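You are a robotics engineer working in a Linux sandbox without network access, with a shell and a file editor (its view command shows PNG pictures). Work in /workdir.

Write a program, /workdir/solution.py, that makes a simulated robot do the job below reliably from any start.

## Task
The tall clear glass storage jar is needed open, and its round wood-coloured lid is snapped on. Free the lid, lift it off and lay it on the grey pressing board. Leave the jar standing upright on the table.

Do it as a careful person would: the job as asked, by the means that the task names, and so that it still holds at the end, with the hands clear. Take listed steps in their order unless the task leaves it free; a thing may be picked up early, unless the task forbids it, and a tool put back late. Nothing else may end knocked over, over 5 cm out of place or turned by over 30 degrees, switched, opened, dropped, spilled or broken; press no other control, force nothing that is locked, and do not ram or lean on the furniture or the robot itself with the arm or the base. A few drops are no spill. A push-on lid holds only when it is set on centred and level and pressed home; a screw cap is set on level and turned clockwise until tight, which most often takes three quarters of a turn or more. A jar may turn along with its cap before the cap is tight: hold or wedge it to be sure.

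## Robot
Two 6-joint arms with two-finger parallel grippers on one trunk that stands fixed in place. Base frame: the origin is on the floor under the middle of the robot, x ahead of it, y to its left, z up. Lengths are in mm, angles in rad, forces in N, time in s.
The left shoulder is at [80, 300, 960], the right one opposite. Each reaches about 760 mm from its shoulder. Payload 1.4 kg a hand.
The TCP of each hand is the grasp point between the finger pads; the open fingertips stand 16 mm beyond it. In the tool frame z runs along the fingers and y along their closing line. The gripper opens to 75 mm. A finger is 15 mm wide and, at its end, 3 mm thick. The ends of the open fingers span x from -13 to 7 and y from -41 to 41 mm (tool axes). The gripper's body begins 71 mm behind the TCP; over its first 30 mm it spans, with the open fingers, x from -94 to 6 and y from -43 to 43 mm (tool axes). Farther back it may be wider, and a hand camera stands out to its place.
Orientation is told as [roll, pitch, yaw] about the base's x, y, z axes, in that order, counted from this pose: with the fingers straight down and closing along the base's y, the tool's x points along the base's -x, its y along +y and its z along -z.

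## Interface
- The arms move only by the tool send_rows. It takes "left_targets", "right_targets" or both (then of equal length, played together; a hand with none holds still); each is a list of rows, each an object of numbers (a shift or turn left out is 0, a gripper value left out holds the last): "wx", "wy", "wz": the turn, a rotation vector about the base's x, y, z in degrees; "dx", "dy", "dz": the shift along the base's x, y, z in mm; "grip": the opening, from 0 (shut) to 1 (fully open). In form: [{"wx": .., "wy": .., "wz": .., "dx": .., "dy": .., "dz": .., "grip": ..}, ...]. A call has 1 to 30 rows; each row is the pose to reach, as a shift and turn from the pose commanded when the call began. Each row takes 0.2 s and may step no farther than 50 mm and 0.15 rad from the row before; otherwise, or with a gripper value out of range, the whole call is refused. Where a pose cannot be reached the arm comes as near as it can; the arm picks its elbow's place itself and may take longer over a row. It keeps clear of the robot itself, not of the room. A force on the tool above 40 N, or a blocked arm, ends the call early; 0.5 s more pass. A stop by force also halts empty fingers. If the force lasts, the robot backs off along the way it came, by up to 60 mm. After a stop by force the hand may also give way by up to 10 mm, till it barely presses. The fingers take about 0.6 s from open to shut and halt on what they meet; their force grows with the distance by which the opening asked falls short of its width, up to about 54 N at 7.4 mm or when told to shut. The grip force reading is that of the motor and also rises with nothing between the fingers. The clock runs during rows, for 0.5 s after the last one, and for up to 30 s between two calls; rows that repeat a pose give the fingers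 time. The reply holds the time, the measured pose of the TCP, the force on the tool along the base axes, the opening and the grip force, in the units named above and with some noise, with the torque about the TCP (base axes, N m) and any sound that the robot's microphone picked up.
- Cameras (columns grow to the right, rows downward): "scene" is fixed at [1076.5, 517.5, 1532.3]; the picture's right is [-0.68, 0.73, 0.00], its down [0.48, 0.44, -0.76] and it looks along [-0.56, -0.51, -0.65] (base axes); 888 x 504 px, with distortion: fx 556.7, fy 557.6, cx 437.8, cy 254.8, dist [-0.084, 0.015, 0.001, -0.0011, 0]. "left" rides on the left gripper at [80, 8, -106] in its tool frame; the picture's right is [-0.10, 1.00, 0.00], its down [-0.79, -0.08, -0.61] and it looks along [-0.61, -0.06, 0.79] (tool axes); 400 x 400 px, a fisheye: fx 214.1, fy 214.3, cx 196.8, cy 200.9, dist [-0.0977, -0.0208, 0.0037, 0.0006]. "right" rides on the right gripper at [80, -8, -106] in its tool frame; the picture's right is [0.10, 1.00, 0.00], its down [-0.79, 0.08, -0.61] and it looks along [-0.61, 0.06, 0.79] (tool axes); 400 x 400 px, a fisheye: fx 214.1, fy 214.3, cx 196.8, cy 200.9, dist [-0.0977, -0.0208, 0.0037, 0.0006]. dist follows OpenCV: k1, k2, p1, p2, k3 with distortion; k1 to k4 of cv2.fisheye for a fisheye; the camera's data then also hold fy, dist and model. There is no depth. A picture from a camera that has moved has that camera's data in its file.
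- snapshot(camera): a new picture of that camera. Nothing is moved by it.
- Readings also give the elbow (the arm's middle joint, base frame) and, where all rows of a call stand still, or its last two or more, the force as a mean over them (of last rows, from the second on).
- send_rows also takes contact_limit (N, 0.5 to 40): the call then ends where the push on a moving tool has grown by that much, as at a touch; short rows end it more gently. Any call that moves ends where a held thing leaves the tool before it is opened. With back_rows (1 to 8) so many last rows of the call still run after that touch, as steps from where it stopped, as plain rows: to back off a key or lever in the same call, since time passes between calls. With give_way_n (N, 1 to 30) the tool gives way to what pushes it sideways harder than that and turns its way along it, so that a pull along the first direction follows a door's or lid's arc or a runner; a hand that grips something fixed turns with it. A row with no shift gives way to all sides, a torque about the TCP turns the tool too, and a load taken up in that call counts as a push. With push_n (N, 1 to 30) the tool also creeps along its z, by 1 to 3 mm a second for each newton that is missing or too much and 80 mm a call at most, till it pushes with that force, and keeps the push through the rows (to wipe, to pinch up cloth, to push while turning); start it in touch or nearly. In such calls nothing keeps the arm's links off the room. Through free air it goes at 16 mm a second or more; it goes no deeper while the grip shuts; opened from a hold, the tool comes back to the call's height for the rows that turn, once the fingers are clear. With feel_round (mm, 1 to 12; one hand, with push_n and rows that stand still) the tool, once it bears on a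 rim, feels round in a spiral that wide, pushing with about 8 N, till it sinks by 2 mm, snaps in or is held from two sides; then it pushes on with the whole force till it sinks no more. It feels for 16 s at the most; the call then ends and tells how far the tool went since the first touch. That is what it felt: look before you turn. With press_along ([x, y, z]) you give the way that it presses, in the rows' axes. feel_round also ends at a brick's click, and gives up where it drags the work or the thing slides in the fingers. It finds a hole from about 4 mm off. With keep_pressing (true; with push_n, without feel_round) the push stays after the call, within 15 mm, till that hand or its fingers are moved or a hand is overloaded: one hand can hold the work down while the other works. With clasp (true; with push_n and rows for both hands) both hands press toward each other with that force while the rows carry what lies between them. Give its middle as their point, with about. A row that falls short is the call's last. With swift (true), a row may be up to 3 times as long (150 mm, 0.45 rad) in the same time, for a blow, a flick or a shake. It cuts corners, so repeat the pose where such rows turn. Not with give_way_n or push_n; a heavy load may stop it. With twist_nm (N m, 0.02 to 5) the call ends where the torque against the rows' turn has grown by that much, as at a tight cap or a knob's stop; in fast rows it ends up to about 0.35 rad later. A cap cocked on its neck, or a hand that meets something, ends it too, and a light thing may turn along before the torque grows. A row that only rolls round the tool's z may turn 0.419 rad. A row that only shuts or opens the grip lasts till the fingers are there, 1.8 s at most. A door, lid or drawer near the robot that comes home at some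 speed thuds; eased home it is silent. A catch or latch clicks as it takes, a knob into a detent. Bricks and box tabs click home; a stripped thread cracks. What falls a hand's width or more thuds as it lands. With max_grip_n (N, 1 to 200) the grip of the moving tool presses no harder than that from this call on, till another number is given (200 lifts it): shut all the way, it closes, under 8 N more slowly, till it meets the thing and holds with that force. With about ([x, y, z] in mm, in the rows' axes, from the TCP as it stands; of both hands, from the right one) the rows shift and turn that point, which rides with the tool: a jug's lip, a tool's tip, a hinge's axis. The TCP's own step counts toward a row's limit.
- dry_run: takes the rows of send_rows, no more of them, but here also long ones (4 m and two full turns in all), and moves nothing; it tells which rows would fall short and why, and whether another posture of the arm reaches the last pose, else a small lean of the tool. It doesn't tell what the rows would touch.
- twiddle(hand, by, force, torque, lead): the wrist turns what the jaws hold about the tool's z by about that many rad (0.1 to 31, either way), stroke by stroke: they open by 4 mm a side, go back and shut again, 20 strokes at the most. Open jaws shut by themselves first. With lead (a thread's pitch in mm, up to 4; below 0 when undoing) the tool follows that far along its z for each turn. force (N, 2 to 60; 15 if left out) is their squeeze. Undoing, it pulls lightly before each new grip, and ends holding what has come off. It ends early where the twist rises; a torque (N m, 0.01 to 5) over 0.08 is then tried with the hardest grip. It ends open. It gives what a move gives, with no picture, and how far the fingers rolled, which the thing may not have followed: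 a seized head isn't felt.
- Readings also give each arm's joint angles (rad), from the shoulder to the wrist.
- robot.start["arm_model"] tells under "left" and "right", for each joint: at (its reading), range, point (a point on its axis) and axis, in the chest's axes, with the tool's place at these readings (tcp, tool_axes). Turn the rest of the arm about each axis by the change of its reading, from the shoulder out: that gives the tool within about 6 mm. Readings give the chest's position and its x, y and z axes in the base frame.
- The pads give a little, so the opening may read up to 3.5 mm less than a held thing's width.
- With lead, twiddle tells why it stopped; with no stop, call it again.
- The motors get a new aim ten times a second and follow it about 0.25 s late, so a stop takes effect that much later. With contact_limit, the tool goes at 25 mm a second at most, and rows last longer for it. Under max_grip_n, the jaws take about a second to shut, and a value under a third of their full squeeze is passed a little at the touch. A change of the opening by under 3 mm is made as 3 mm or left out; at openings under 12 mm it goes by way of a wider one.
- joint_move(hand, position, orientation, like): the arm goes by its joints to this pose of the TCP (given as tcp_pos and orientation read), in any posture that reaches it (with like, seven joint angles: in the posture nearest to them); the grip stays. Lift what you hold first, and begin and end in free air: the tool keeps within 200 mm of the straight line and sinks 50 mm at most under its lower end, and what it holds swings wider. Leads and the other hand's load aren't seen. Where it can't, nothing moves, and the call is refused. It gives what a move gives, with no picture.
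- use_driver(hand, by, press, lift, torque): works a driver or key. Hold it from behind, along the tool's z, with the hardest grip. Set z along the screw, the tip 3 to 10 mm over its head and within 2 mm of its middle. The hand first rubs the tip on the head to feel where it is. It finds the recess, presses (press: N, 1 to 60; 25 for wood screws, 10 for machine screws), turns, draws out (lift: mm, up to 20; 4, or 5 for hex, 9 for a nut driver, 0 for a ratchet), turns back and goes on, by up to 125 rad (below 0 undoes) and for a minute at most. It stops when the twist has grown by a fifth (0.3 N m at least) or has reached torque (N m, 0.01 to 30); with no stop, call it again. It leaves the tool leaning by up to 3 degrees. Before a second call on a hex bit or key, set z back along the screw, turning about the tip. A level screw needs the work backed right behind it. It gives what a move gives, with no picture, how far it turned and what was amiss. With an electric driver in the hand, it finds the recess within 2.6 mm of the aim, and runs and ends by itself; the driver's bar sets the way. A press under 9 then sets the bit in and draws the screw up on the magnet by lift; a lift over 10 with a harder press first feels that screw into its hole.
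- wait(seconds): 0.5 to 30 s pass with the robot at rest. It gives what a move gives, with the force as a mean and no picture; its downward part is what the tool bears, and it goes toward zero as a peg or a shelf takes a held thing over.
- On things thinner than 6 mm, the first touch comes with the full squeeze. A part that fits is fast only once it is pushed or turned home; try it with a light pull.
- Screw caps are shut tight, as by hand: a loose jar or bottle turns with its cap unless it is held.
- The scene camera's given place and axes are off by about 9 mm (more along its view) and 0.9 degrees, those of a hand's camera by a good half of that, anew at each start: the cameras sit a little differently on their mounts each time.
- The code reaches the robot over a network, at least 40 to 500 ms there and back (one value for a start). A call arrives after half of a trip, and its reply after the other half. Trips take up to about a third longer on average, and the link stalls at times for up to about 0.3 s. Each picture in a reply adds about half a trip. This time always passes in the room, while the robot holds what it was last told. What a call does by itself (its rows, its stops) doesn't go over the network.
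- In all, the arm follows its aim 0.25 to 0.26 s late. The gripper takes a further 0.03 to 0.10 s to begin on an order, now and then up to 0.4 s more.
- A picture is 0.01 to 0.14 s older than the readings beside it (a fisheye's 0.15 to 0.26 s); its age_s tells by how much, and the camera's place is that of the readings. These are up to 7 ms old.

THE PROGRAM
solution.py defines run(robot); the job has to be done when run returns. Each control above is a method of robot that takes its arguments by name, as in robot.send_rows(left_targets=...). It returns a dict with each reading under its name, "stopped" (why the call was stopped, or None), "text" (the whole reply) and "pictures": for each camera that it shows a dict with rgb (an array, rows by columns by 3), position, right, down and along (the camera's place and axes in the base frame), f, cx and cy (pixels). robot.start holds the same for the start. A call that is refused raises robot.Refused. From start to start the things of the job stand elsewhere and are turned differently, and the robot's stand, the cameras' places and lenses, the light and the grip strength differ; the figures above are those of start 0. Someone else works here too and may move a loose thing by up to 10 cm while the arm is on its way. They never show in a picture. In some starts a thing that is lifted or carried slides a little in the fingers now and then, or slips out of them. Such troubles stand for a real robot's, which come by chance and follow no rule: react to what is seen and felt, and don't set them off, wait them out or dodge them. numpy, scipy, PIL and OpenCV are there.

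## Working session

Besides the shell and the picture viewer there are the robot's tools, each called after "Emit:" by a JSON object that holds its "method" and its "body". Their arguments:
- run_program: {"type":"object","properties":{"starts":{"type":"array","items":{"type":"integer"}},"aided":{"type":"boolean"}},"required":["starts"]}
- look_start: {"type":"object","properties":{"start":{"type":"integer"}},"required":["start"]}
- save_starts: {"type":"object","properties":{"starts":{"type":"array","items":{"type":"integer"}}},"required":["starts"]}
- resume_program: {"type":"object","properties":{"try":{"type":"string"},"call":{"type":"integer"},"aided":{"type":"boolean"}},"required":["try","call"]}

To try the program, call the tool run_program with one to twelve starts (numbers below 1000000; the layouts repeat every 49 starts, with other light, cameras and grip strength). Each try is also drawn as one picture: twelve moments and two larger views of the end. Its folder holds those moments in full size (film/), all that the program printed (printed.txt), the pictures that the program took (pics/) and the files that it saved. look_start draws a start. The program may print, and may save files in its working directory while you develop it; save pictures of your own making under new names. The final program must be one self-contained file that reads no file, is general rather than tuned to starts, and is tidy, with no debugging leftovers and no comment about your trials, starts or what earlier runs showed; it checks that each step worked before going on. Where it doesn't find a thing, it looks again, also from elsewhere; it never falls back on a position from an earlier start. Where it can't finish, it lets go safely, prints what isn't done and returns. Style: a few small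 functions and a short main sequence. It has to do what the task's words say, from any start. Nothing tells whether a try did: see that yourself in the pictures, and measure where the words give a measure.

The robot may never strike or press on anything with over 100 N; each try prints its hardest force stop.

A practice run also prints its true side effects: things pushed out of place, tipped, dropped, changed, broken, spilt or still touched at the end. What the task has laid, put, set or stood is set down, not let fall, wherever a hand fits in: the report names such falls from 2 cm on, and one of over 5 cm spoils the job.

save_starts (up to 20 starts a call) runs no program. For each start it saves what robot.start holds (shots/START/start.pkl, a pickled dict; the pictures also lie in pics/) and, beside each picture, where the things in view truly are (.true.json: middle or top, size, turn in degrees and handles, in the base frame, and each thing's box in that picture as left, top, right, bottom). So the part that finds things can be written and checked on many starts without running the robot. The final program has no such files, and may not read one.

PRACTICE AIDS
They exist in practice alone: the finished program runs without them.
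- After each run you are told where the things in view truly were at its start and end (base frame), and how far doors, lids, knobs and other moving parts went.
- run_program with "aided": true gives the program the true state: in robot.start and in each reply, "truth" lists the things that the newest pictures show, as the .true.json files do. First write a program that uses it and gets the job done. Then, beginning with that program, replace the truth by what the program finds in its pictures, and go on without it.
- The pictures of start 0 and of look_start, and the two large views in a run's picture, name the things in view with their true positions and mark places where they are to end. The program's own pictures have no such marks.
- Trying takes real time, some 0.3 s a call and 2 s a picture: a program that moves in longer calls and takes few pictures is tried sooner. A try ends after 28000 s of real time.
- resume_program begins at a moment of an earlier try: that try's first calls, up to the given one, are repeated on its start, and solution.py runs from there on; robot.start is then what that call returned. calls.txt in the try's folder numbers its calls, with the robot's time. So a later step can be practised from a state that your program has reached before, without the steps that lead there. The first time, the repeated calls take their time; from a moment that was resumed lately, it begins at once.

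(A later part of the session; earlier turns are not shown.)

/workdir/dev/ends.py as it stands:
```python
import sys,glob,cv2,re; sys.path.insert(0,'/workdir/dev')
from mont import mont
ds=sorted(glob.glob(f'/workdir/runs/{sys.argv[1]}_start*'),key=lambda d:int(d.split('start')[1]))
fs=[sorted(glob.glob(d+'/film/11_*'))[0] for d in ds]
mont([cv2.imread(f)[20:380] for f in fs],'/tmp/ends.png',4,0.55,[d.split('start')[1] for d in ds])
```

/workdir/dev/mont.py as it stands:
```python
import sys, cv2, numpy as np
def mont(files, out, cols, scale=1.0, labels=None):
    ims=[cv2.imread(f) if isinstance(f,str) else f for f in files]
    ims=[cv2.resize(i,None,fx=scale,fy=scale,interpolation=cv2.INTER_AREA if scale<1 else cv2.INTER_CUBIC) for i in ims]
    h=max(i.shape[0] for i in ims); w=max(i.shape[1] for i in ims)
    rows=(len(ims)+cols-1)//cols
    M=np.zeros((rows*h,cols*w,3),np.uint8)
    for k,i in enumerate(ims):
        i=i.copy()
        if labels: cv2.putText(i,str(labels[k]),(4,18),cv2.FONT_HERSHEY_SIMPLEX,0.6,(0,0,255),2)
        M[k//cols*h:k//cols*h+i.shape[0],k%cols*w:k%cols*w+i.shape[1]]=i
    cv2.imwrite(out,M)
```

View /tmp/ends.png

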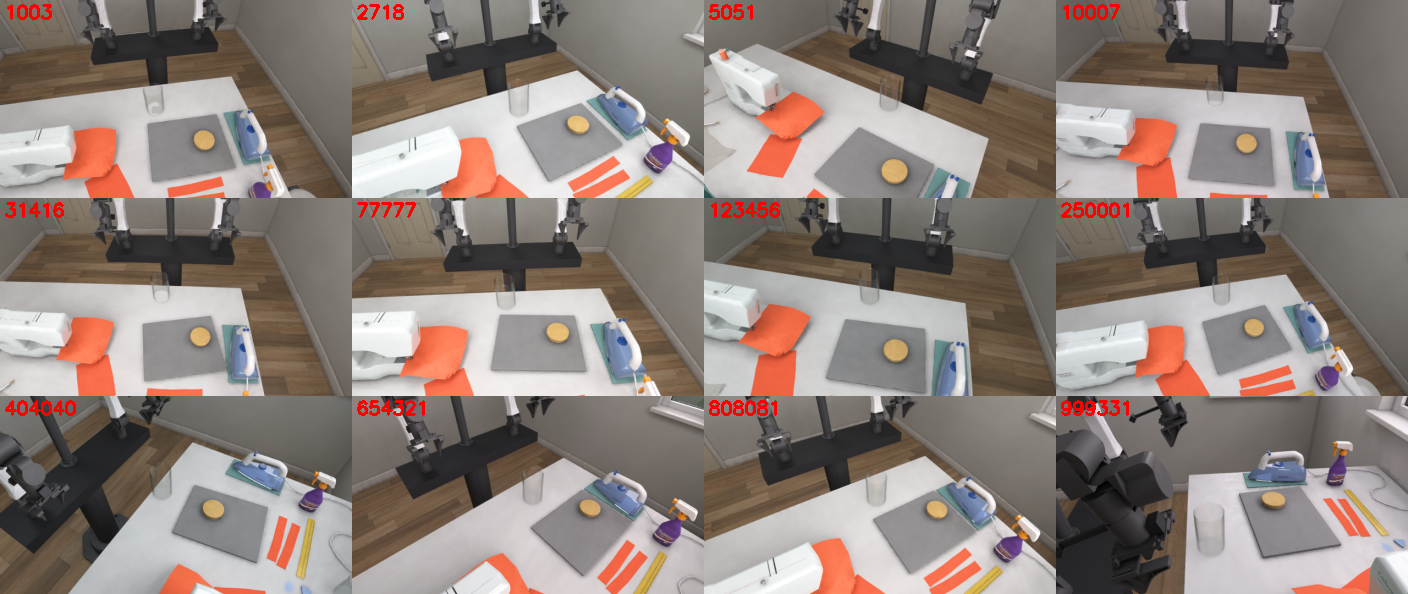

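```bash
cd /workdir && sed -n 415,470p solution.py
```

```text
def touch_down(arms, local):
    """Lower the left hand until a point that rides with it rests on something."""
    start = arms.point("left", local)[2]
    for depth in range(7, 300, 7):
        arms.shift({"left": -7 * UP}, speed=35)
        if arms.point("left", local)[2] - (start - depth) > 9:
            break


def bring_lid(arms, board):
    """Carry the lid from over the jar to just over the board. Returns the board, seen anew if it has moved."""
    jar = arms.point("left", TIP + [0, 0, LID_RADIUS - PINCH_DEPTH + OVERHANG])
    spot, angle = choose_spot(board, jar)
    arms.go({"left": lay_pose(spot, angle, 240)}, speed=120)
    seen = find_board(arms.look("scene"))
    if seen and margin(seen, spot) < margin(board, spot) - 25:
        board = seen
        spot, angle = choose_spot(board, jar)
        arms.go({"left": lay_pose(spot, angle, 240)}, speed=120)
    if not holding(arms):
        raise Unfinished("the lid slipped out of the fingers")
    arms.go({"left": lay_pose(spot, angle, 85)}, speed=120)
    return board


def lay_lid(arms):
    """Rest the lid's far edge on the board, let its near edge down on the lower finger and draw that out."""
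    touch_down(arms, TIP + [0, -12, 2 * LID_RADIUS - PINCH_DEPTH])
    arms.shift({"left": 0 * UP}, grip=0.7)
    touch_down(arms, TIP + [0, -29, 0])
    arms.shift({"left": 12 * UP})
    arms.shift({"left": arms.pose("left")[1].apply([0, 0, -63]) * [1, 1, 0]}, speed=40)


def run(robot):
    arms = Arms(robot)
    try:
        park(arms)
        for hand in HANDS:
            arms.calibrate(hand)
        board = open_jar(arms)
        board = bring_lid(arms, board)
        lay_lid(arms)
        park(arms)
        search(arms, lambda pic: lid_on_board(pic, board), "the lid on the board")
        print("The jar is open and its lid lies on the board.")
    except (Unfinished, robot.Refused) as why:
        print(f"The lid has not been laid on the board: {why}.")
        if holding(arms):
            lay_lid(arms)
        park(arms)
```

Emit:
{"method": "run_program", "body": {"starts": [1507,3303,8128,14142,27183,46656,65537,161803,299792,524287,707107,918273]}}

```text
start 1507: the program ran to its end; ended at 102 s after 71 calls; force stops 0; side effects: none; picture: runs/039_start1507/film.png
truly, at the start (base frame, mm): glass storage jar middle [460.0, -156.0, 832.0], turned -26.0 degrees; pressing board top [744.0, 96.0, 761.0], turned 82.0 degrees; lid middle [460.0, -156.0, 917.0], turned -26.0 degrees
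truly, at the end (base frame, mm): glass storage jar middle [460.0, -155.0, 832.0], turned -27.0 degrees; pressing board top [744.0, 96.0, 761.0], turned 82.0 degrees
truly, parts that move: accessory drawer slides from 0 (shut) to 56 (open) mm: 0 at the start, 0 to 0 on the way, 0 at the end; presser foot slides from 0 (shut) to 9 (open) mm: 1 at the start, 1 to 1 on the way, 1 at the end; iron heat dial turns from 0 (shut) to 270 (open) degrees: 0 at the start, 0 to 0 on the way, 0 at the end; spray bottle trigger turns from 0 (shut) to 20 (open) degrees: -0 at the start, -0 to -0 on the way, -0 at the end
The jar is open and its lid lies on the board.

start 3303: the program ran to its end; ended at 116 s after 72 calls; force stops 0; side effects: none; picture: runs/039_start3303/film.png
truly, at the start (base frame, mm): glass storage jar middle [490.0, -116.0, 832.0], turned 170.0 degrees; pressing board top [740.0, 104.0, 761.0], turned -88.0 degrees; lid middle [490.0, -116.0, 917.0], turned 170.0 degrees
truly, at the end (base frame, mm): glass storage jar middle [490.0, -114.0, 832.0], turned 169.0 degrees; pressing board top [740.0, 104.0, 761.0], turned -88.0 degrees
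truly, parts that move: accessory drawer slides from 0 (shut) to 56 (open) mm: 0 at the start, 0 to 0 on the way, 0 at the end; presser foot slides from 0 (shut) to 9 (open) mm: 1 at the start, 1 to 1 on the way, 1 at the end
The jar is open and its lid lies on the board.

start 8128: the program ran to its end; ended at 104 s after 74 calls; force stops 0; side effects: none; picture: runs/039_start8128/film.png
truly, at the start (base frame, mm): glass storage jar middle [427.0, -10.0, 832.0], turned -76.0 degrees; pressing board top [670.0, 88.0, 761.0], turned -95.0 degrees; lid middle [427.0, -10.0, 917.0], turned -76.0 degrees
truly, at the end (base frame, mm): glass storage jar middle [428.0, -8.0, 832.0], turned -77.0 degrees; pressing board top [669.0, 88.0, 761.0], turned -95.0 degrees
truly, parts that move: iron heat dial turns from 0 (shut) to 270 (open) degrees: 0 at the start, 0 to 0 on the way, 0 at the end; spray bottle trigger turns from 0 (shut) to 20 (open) degrees: -0 at the start, -0 to -0 on the way, -0 at the end
The jar is open and its lid lies on the board.

start 14142: the program ran to its end; ended at 87 s after 74 calls; force stops 0; side effects: none; picture: runs/039_start14142/film.png
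truly, at the start (base frame, mm): glass storage jar middle [456.0, -155.0, 832.0], turned -108.0 degrees; pressing board top [646.0, 147.0, 761.0], turned -4.0 degrees; lid middle [456.0, -155.0, 917.0], turned -108.0 degrees
truly, at the end (base frame, mm): glass storage jar middle [457.0, -154.0, 832.0], turned -108.0 degrees; pressing board top [646.0, 147.0, 761.0], turned -4.0 degrees; lid middle [588.0, 122.0, 775.0], turned -100.0 degrees
truly, parts that move: accessory drawer slides from 0 (shut) to 56 (open) mm: 0 at the start, 0 to 0 on the way, 0 at the end; presser foot slides from 0 (shut) to 9 (open) mm: 1 at the start, 1 to 1 on the way, 1 at the end
The jar is open and its lid lies on the board.

start 27183: the program ran to its end; ended at 119 s after 72 calls; force stops 0; side effects: none; picture: runs/039_start27183/film.png
truly, at the start (base frame, mm): glass storage jar middle [460.0, -156.0, 832.0], turned -26.0 degrees; pressing board top [744.0, 96.0, 761.0], turned 82.0 degrees; lid middle [460.0, -156.0, 917.0], turned -26.0 degrees
truly, at the end (base frame, mm): glass storage jar middle [461.0, -155.0, 832.0], turned -26.0 degrees; pressing board top [744.0, 96.0, 761.0], turned 82.0 degrees
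truly, parts that move: accessory drawer slides from 0 (shut) to 56 (open) mm: 0 at the start, 0 to 0 on the way, 0 at the end; presser foot slides from 0 (shut) to 9 (open) mm: 1 at the start, 1 to 1 on the way, 1 at the end; iron heat dial turns from 0 (shut) to 270 (open) degrees: 0 at the start, 0 to 0 on the way, 0 at the end
The jar is open and its lid lies on the board.

start 46656: the program ran to its end; ended at 98 s after 75 calls; force stops 0; side effects: none; picture: runs/039_start46656/film.png
truly, at the start (base frame, mm): glass storage jar middle [460.0, 24.0, 832.0], turned -111.0 degrees; pressing board top [761.0, 180.0, 761.0], turned 70.0 degrees; lid middle [460.0, 24.0, 917.0], turned -111.0 degrees
truly, at the end (base frame, mm): glass storage jar middle [459.0, 25.0, 832.0], turned -112.0 degrees; pressing board top [761.0, 180.0, 761.0], turned 70.0 degrees
truly, parts that move: iron heat dial turns from 0 (shut) to 270 (open) degrees: 0 at the start, 0 to 0 on the way, 0 at the end
The jar is open and its lid lies on the board.

start 65537: the program ran to its end; ended at 90 s after 76 calls; force stops 0; side effects: none; picture: runs/039_start65537/film.png
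truly, at the start (base frame, mm): glass storage jar middle [525.0, 58.0, 832.0], turned 126.0 degrees; pressing board top [810.0, 110.0, 761.0], turned -90.0 degrees; lid middle [525.0, 58.0, 917.0], turned 126.0 degrees; accessory drawer middle [736.0, -467.0, 778.0], slid to 0.0 (shut 0.0, open 56.0); upper basket panel middle [814.0, -356.0, 822.0], its own corners [[696.0, -259.0, 789.0], [702.0, -463.0, 833.0], [935.0, -454.0, 839.0], [907.0, -308.0, 762.0]], 89% lying open; lower basket panel middle [814.0, -357.0, 821.0], its own corners [[696.0, -260.0, 789.0], [702.0, -464.0, 832.0], [935.0, -456.0, 837.0], [903.0, -314.0, 770.0]], 89% lying open
truly, at the end (base frame, mm): glass storage jar middle [526.0, 57.0, 832.0], turned 126.0 degrees; pressing board top [810.0, 110.0, 761.0], turned -90.0 degrees
truly, parts that move: accessory drawer slides from 0 (shut) to 56 (open) mm: 0 at the start, 0 to 0 on the way, 0 at the end; iron heat dial turns from 0 (shut) to 270 (open) degrees: 0 at the start, 0 to 0 on the way, 0 at the end; spray bottle trigger turns from 0 (shut) to 20 (open) degrees: -0 at the start, -0 to -0 on the way, -0 at the end
The jar is open and its lid lies on the board.

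start 161803: the program ran to its end; ended at 86 s after 73 calls; force stops 0; side effects: none; picture: runs/039_start161803/film.png
truly, at the start (base frame, mm): glass storage jar middle [575.0, 111.0, 832.0], turned 61.0 degrees; pressing board top [810.0, 160.0, 761.0], turned -90.0 degrees; lid middle [575.0, 111.0, 917.0], turned 61.0 degrees
truly, at the end (base frame, mm): glass storage jar middle [575.0, 110.0, 832.0], turned 61.0 degrees; pressing board top [810.0, 160.0, 761.0], turned -90.0 degrees
truly, parts that move: iron heat dial turns from 0 (shut) to 270 (open) degrees: 0 at the start, 0 to 0 on the way, 0 at the end; spray bottle trigger turns from 0 (shut) to 20 (open) degrees: -0 at the start, -0 to -0 on the way, -0 at the end
The jar is open and its lid lies on the board.

start 299792: the program ran to its end; ended at 114 s after 77 calls; force stops 0; side effects: none; picture: runs/039_start299792/film.png
truly, at the start (base frame, mm): glass storage jar middle [371.0, -51.0, 832.0], turned 2.0 degrees; pressing board top [754.0, 125.0, 761.0], turned -95.0 degrees; lid middle [371.0, -51.0, 917.0], turned 2.0 degrees
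truly, at the end (base frame, mm): glass storage jar middle [373.0, -51.0, 832.0], turned 1.0 degrees; pressing board top [754.0, 125.0, 761.0], turned -94.0 degrees
truly, parts that move: iron heat dial turns from 0 (shut) to 270 (open) degrees: 0 at the start, 0 to 0 on the way, 0 at the end; spray bottle trigger turns from 0 (shut) to 20 (open) degrees: -0 at the start, -0 to -0 on the way, -0 at the end
The jar is open and its lid lies on the board.

start 524287: the program ran to its end; ended at 118 s after 77 calls; force stops 0; side effects: none; picture: runs/039_start524287/film.png
truly, at the start (base frame, mm): glass storage jar middle [363.0, -37.0, 832.0], turned -83.0 degrees; pressing board top [704.0, 100.0, 761.0], turned 89.0 degrees; lid middle [363.0, -37.0, 917.0], turned -83.0 degrees
truly, at the end (base frame, mm): glass storage jar middle [364.0, -38.0, 832.0], turned -81.0 degrees; pressing board top [704.0, 100.0, 761.0], turned 89.0 degrees
truly, parts that move: iron heat dial turns from 0 (shut) to 270 (open) degrees: 0 at the start, 0 to 0 on the way, 0 at the end; spray bottle trigger turns from 0 (shut) to 20 (open) degrees: -0 at the start, -0 to -0 on the way, -0 at the end
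The jar is open and its lid lies on the board.

start 707107: the program ran to its end; ended at 118 s after 76 calls; force stops 0; side effects: none; picture: runs/039_start707107/film.png
truly, at the start (base frame, mm): glass storage jar middle [460.0, -156.0, 832.0], turned -26.0 degrees; pressing board top [744.0, 96.0, 761.0], turned 82.0 degrees; lid middle [460.0, -156.0, 917.0], turned -26.0 degrees
truly, at the end (base frame, mm): glass storage jar middle [460.0, -154.0, 832.0], turned -27.0 degrees; pressing board top [744.0, 96.0, 761.0], turned 82.0 degrees
truly, parts that move: accessory drawer slides from 0 (shut) to 56 (open) mm: 0 at the start, 0 to 0 on the way, 0 at the end; presser foot slides from 0 (shut) to 9 (open) mm: 1 at the start, 1 to 1 on the way, 1 at the end; iron heat dial turns from 0 (shut) to 270 (open) degrees: 0 at the start, 0 to 0 on the way, 0 at the end; spray bottle trigger turns from 0 (shut) to 20 (open) degrees: -0 at the start, -0 to -0 on the way, -0 at the end
The jar is open and its lid lies on the board.

start 918273: the program ran to its end; ended at 110 s after 88 calls; force stops 0; side effects: none; picture: runs/039_start918273/film.png
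truly, at the start (base frame, mm): glass storage jar middle [477.0, -92.0, 832.0], turned -34.0 degrees; pressing board top [751.0, 194.0, 761.0], turned -93.0 degrees; lid middle [477.0, -92.0, 917.0], turned -34.0 degrees
truly, at the end (base frame, mm): glass storage jar middle [477.0, -91.0, 832.0], turned -34.0 degrees; pressing board top [751.0, 194.0, 761.0], turned -93.0 degrees
truly, parts that move: accessory drawer slides from 0 (shut) to 56 (open) mm: 0 at the start, 0 to 0 on the way, 0 at the end; presser foot slides from 0 (shut) to 9 (open) mm: 1 at the start, 1 to 1 on the way, 1 at the end; iron heat dial turns from 0 (shut) to 270 (open) degrees: 0 at the start, 0 to 0 on the way, 0 at the end
The jar is open and its lid lies on the board.
```

```bash
cd /workdir && python3 dev/ends.py 039 && ls runs/039_start918273 && cat runs/039_start918273/calls.txt | cut -c1-150 | head -100
```

```text
calls.txt
film
film.png
pics
printed.txt
solution.py
1 1.0 s send_rows
2 3.1 s send_rows
3 3.3 s snapshot
4 3.6 s snapshot
5 3.9 s snapshot
6 4.3 s snapshot
7 7.7 s send_rows
8 7.9 s snapshot
9 8.2 s snapshot
10 9.5 s send_rows
11 9.7 s snapshot
12 9.9 s snapshot
13 12.0 s send_rows
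14 13.2 s send_rows
15 14.3 s send_rows
16 14.5 s snapshot
17 14.8 s snapshot
18 16.1 s send_rows
19 17.2 s send_rows
20 18.3 s send_rows
21 18.5 s snapshot
22 18.8 s snapshot
23 20.1 s send_rows
24 21.1 s send_rows
25 22.3 s send_rows
26 22.5 s snapshot
27 22.8 s snapshot
28 24.4 s send_rows
29 25.7 s send_rows
30 26.8 s send_rows
31 27.9 s send_rows
32 29.0 s send_rows
33 30.1 s send_rows
34 31.5 s send_rows
35 32.7 s send_rows
36 34.6 s send_rows
37 35.9 s send_rows
38 37.2 s send_rows
39 38.4 s send_rows
40 39.5 s send_rows
41 40.6 s send_rows
42 41.7 s send_rows
43 42.7 s send_rows
44 43.8 s send_rows
45 45.0 s send_rows
46 46.1 s send_rows
47 48.7 s send_rows
48 50.4 s send_rows
49 50.6 s snapshot
50 51.0 s snapshot
51 52.6 s send_rows
52 55.7 s send_rows
53 55.9 s snapshot
54 56.2 s snapshot
55 60.6 s send_rows
56 60.8 s snapshot
57 62.1 s send_rows
58 62.3 s snapshot
59 64.3 s send_rows
60 65.4 s send_rows
61 66.5 s send_rows
62 66.6 s snapshot
63 68.9 s send_rows
64 70.0 s send_rows
65 71.5 s send_rows
66 73.6 s send_rows
67 77.9 s send_rows
68 78.1 s snapshot
69 80.5 s send_rows
70 81.8 s send_rows
71 83.1 s send_rows
72 84.4 s send_rows
73 85.7 s send_rows
74 87.0 s send_rows
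75 88.3 s send_rows
76 89.7 s send_rows
77 91.0 s send_rows
78 93.1 s send_rows
79 94.4 s send_rows
80 95.7 s send_rows
81 97.0 s send_rows
82 98.3 s send_rows
83 99.6 s send_rows
84 100.7 s send_rows
85 103.2 s send_rows
86 105.3 s send_rows
87 109.2 s send_rows
88 109.4 s snapshot
```

View /workdir/runs/039_start918273/film.png

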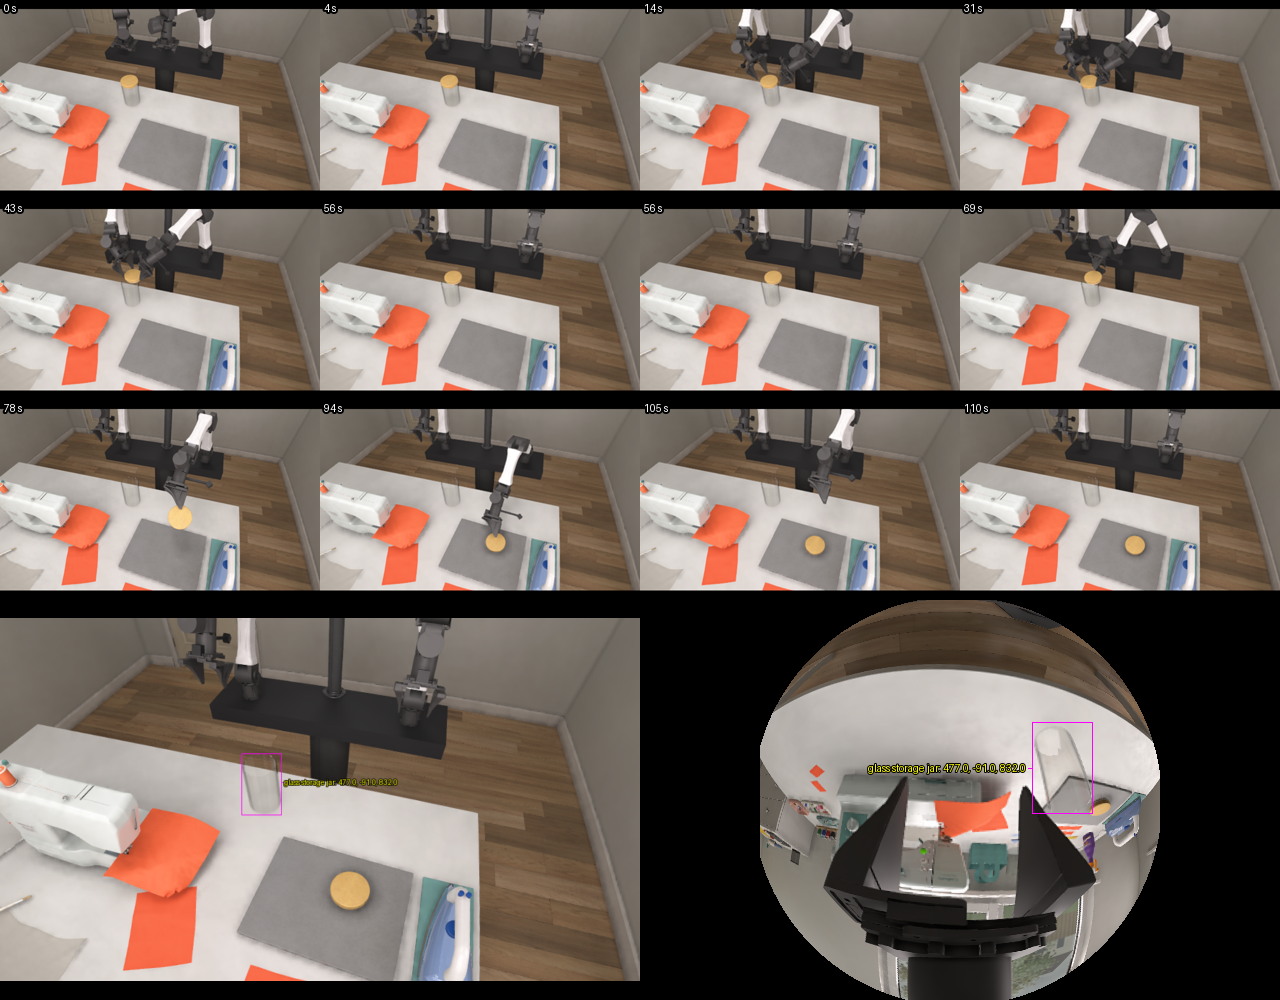

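View /tmp/ends.png

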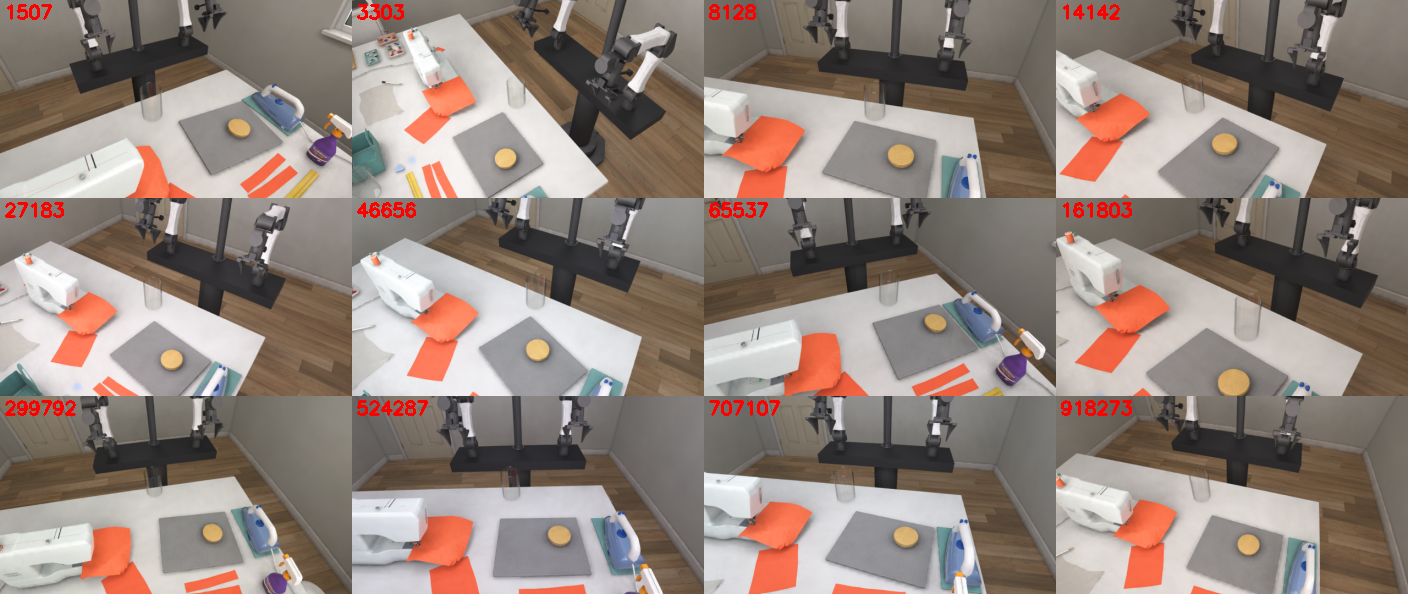

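```bash
cd /workdir && cmp solution.py runs/039_start918273/solution.py && cmp solution.py runs/038_start1003/solution.py && echo identical && grep -nE "open\(|truth|pickle|np\.load|imread|imwrite|print\(" solution.py
```

```text
identical
462:        print("The jar is open and its lid lies on the board.")
464:        print(f"The lid has not been laid on the board: {why}.")
```

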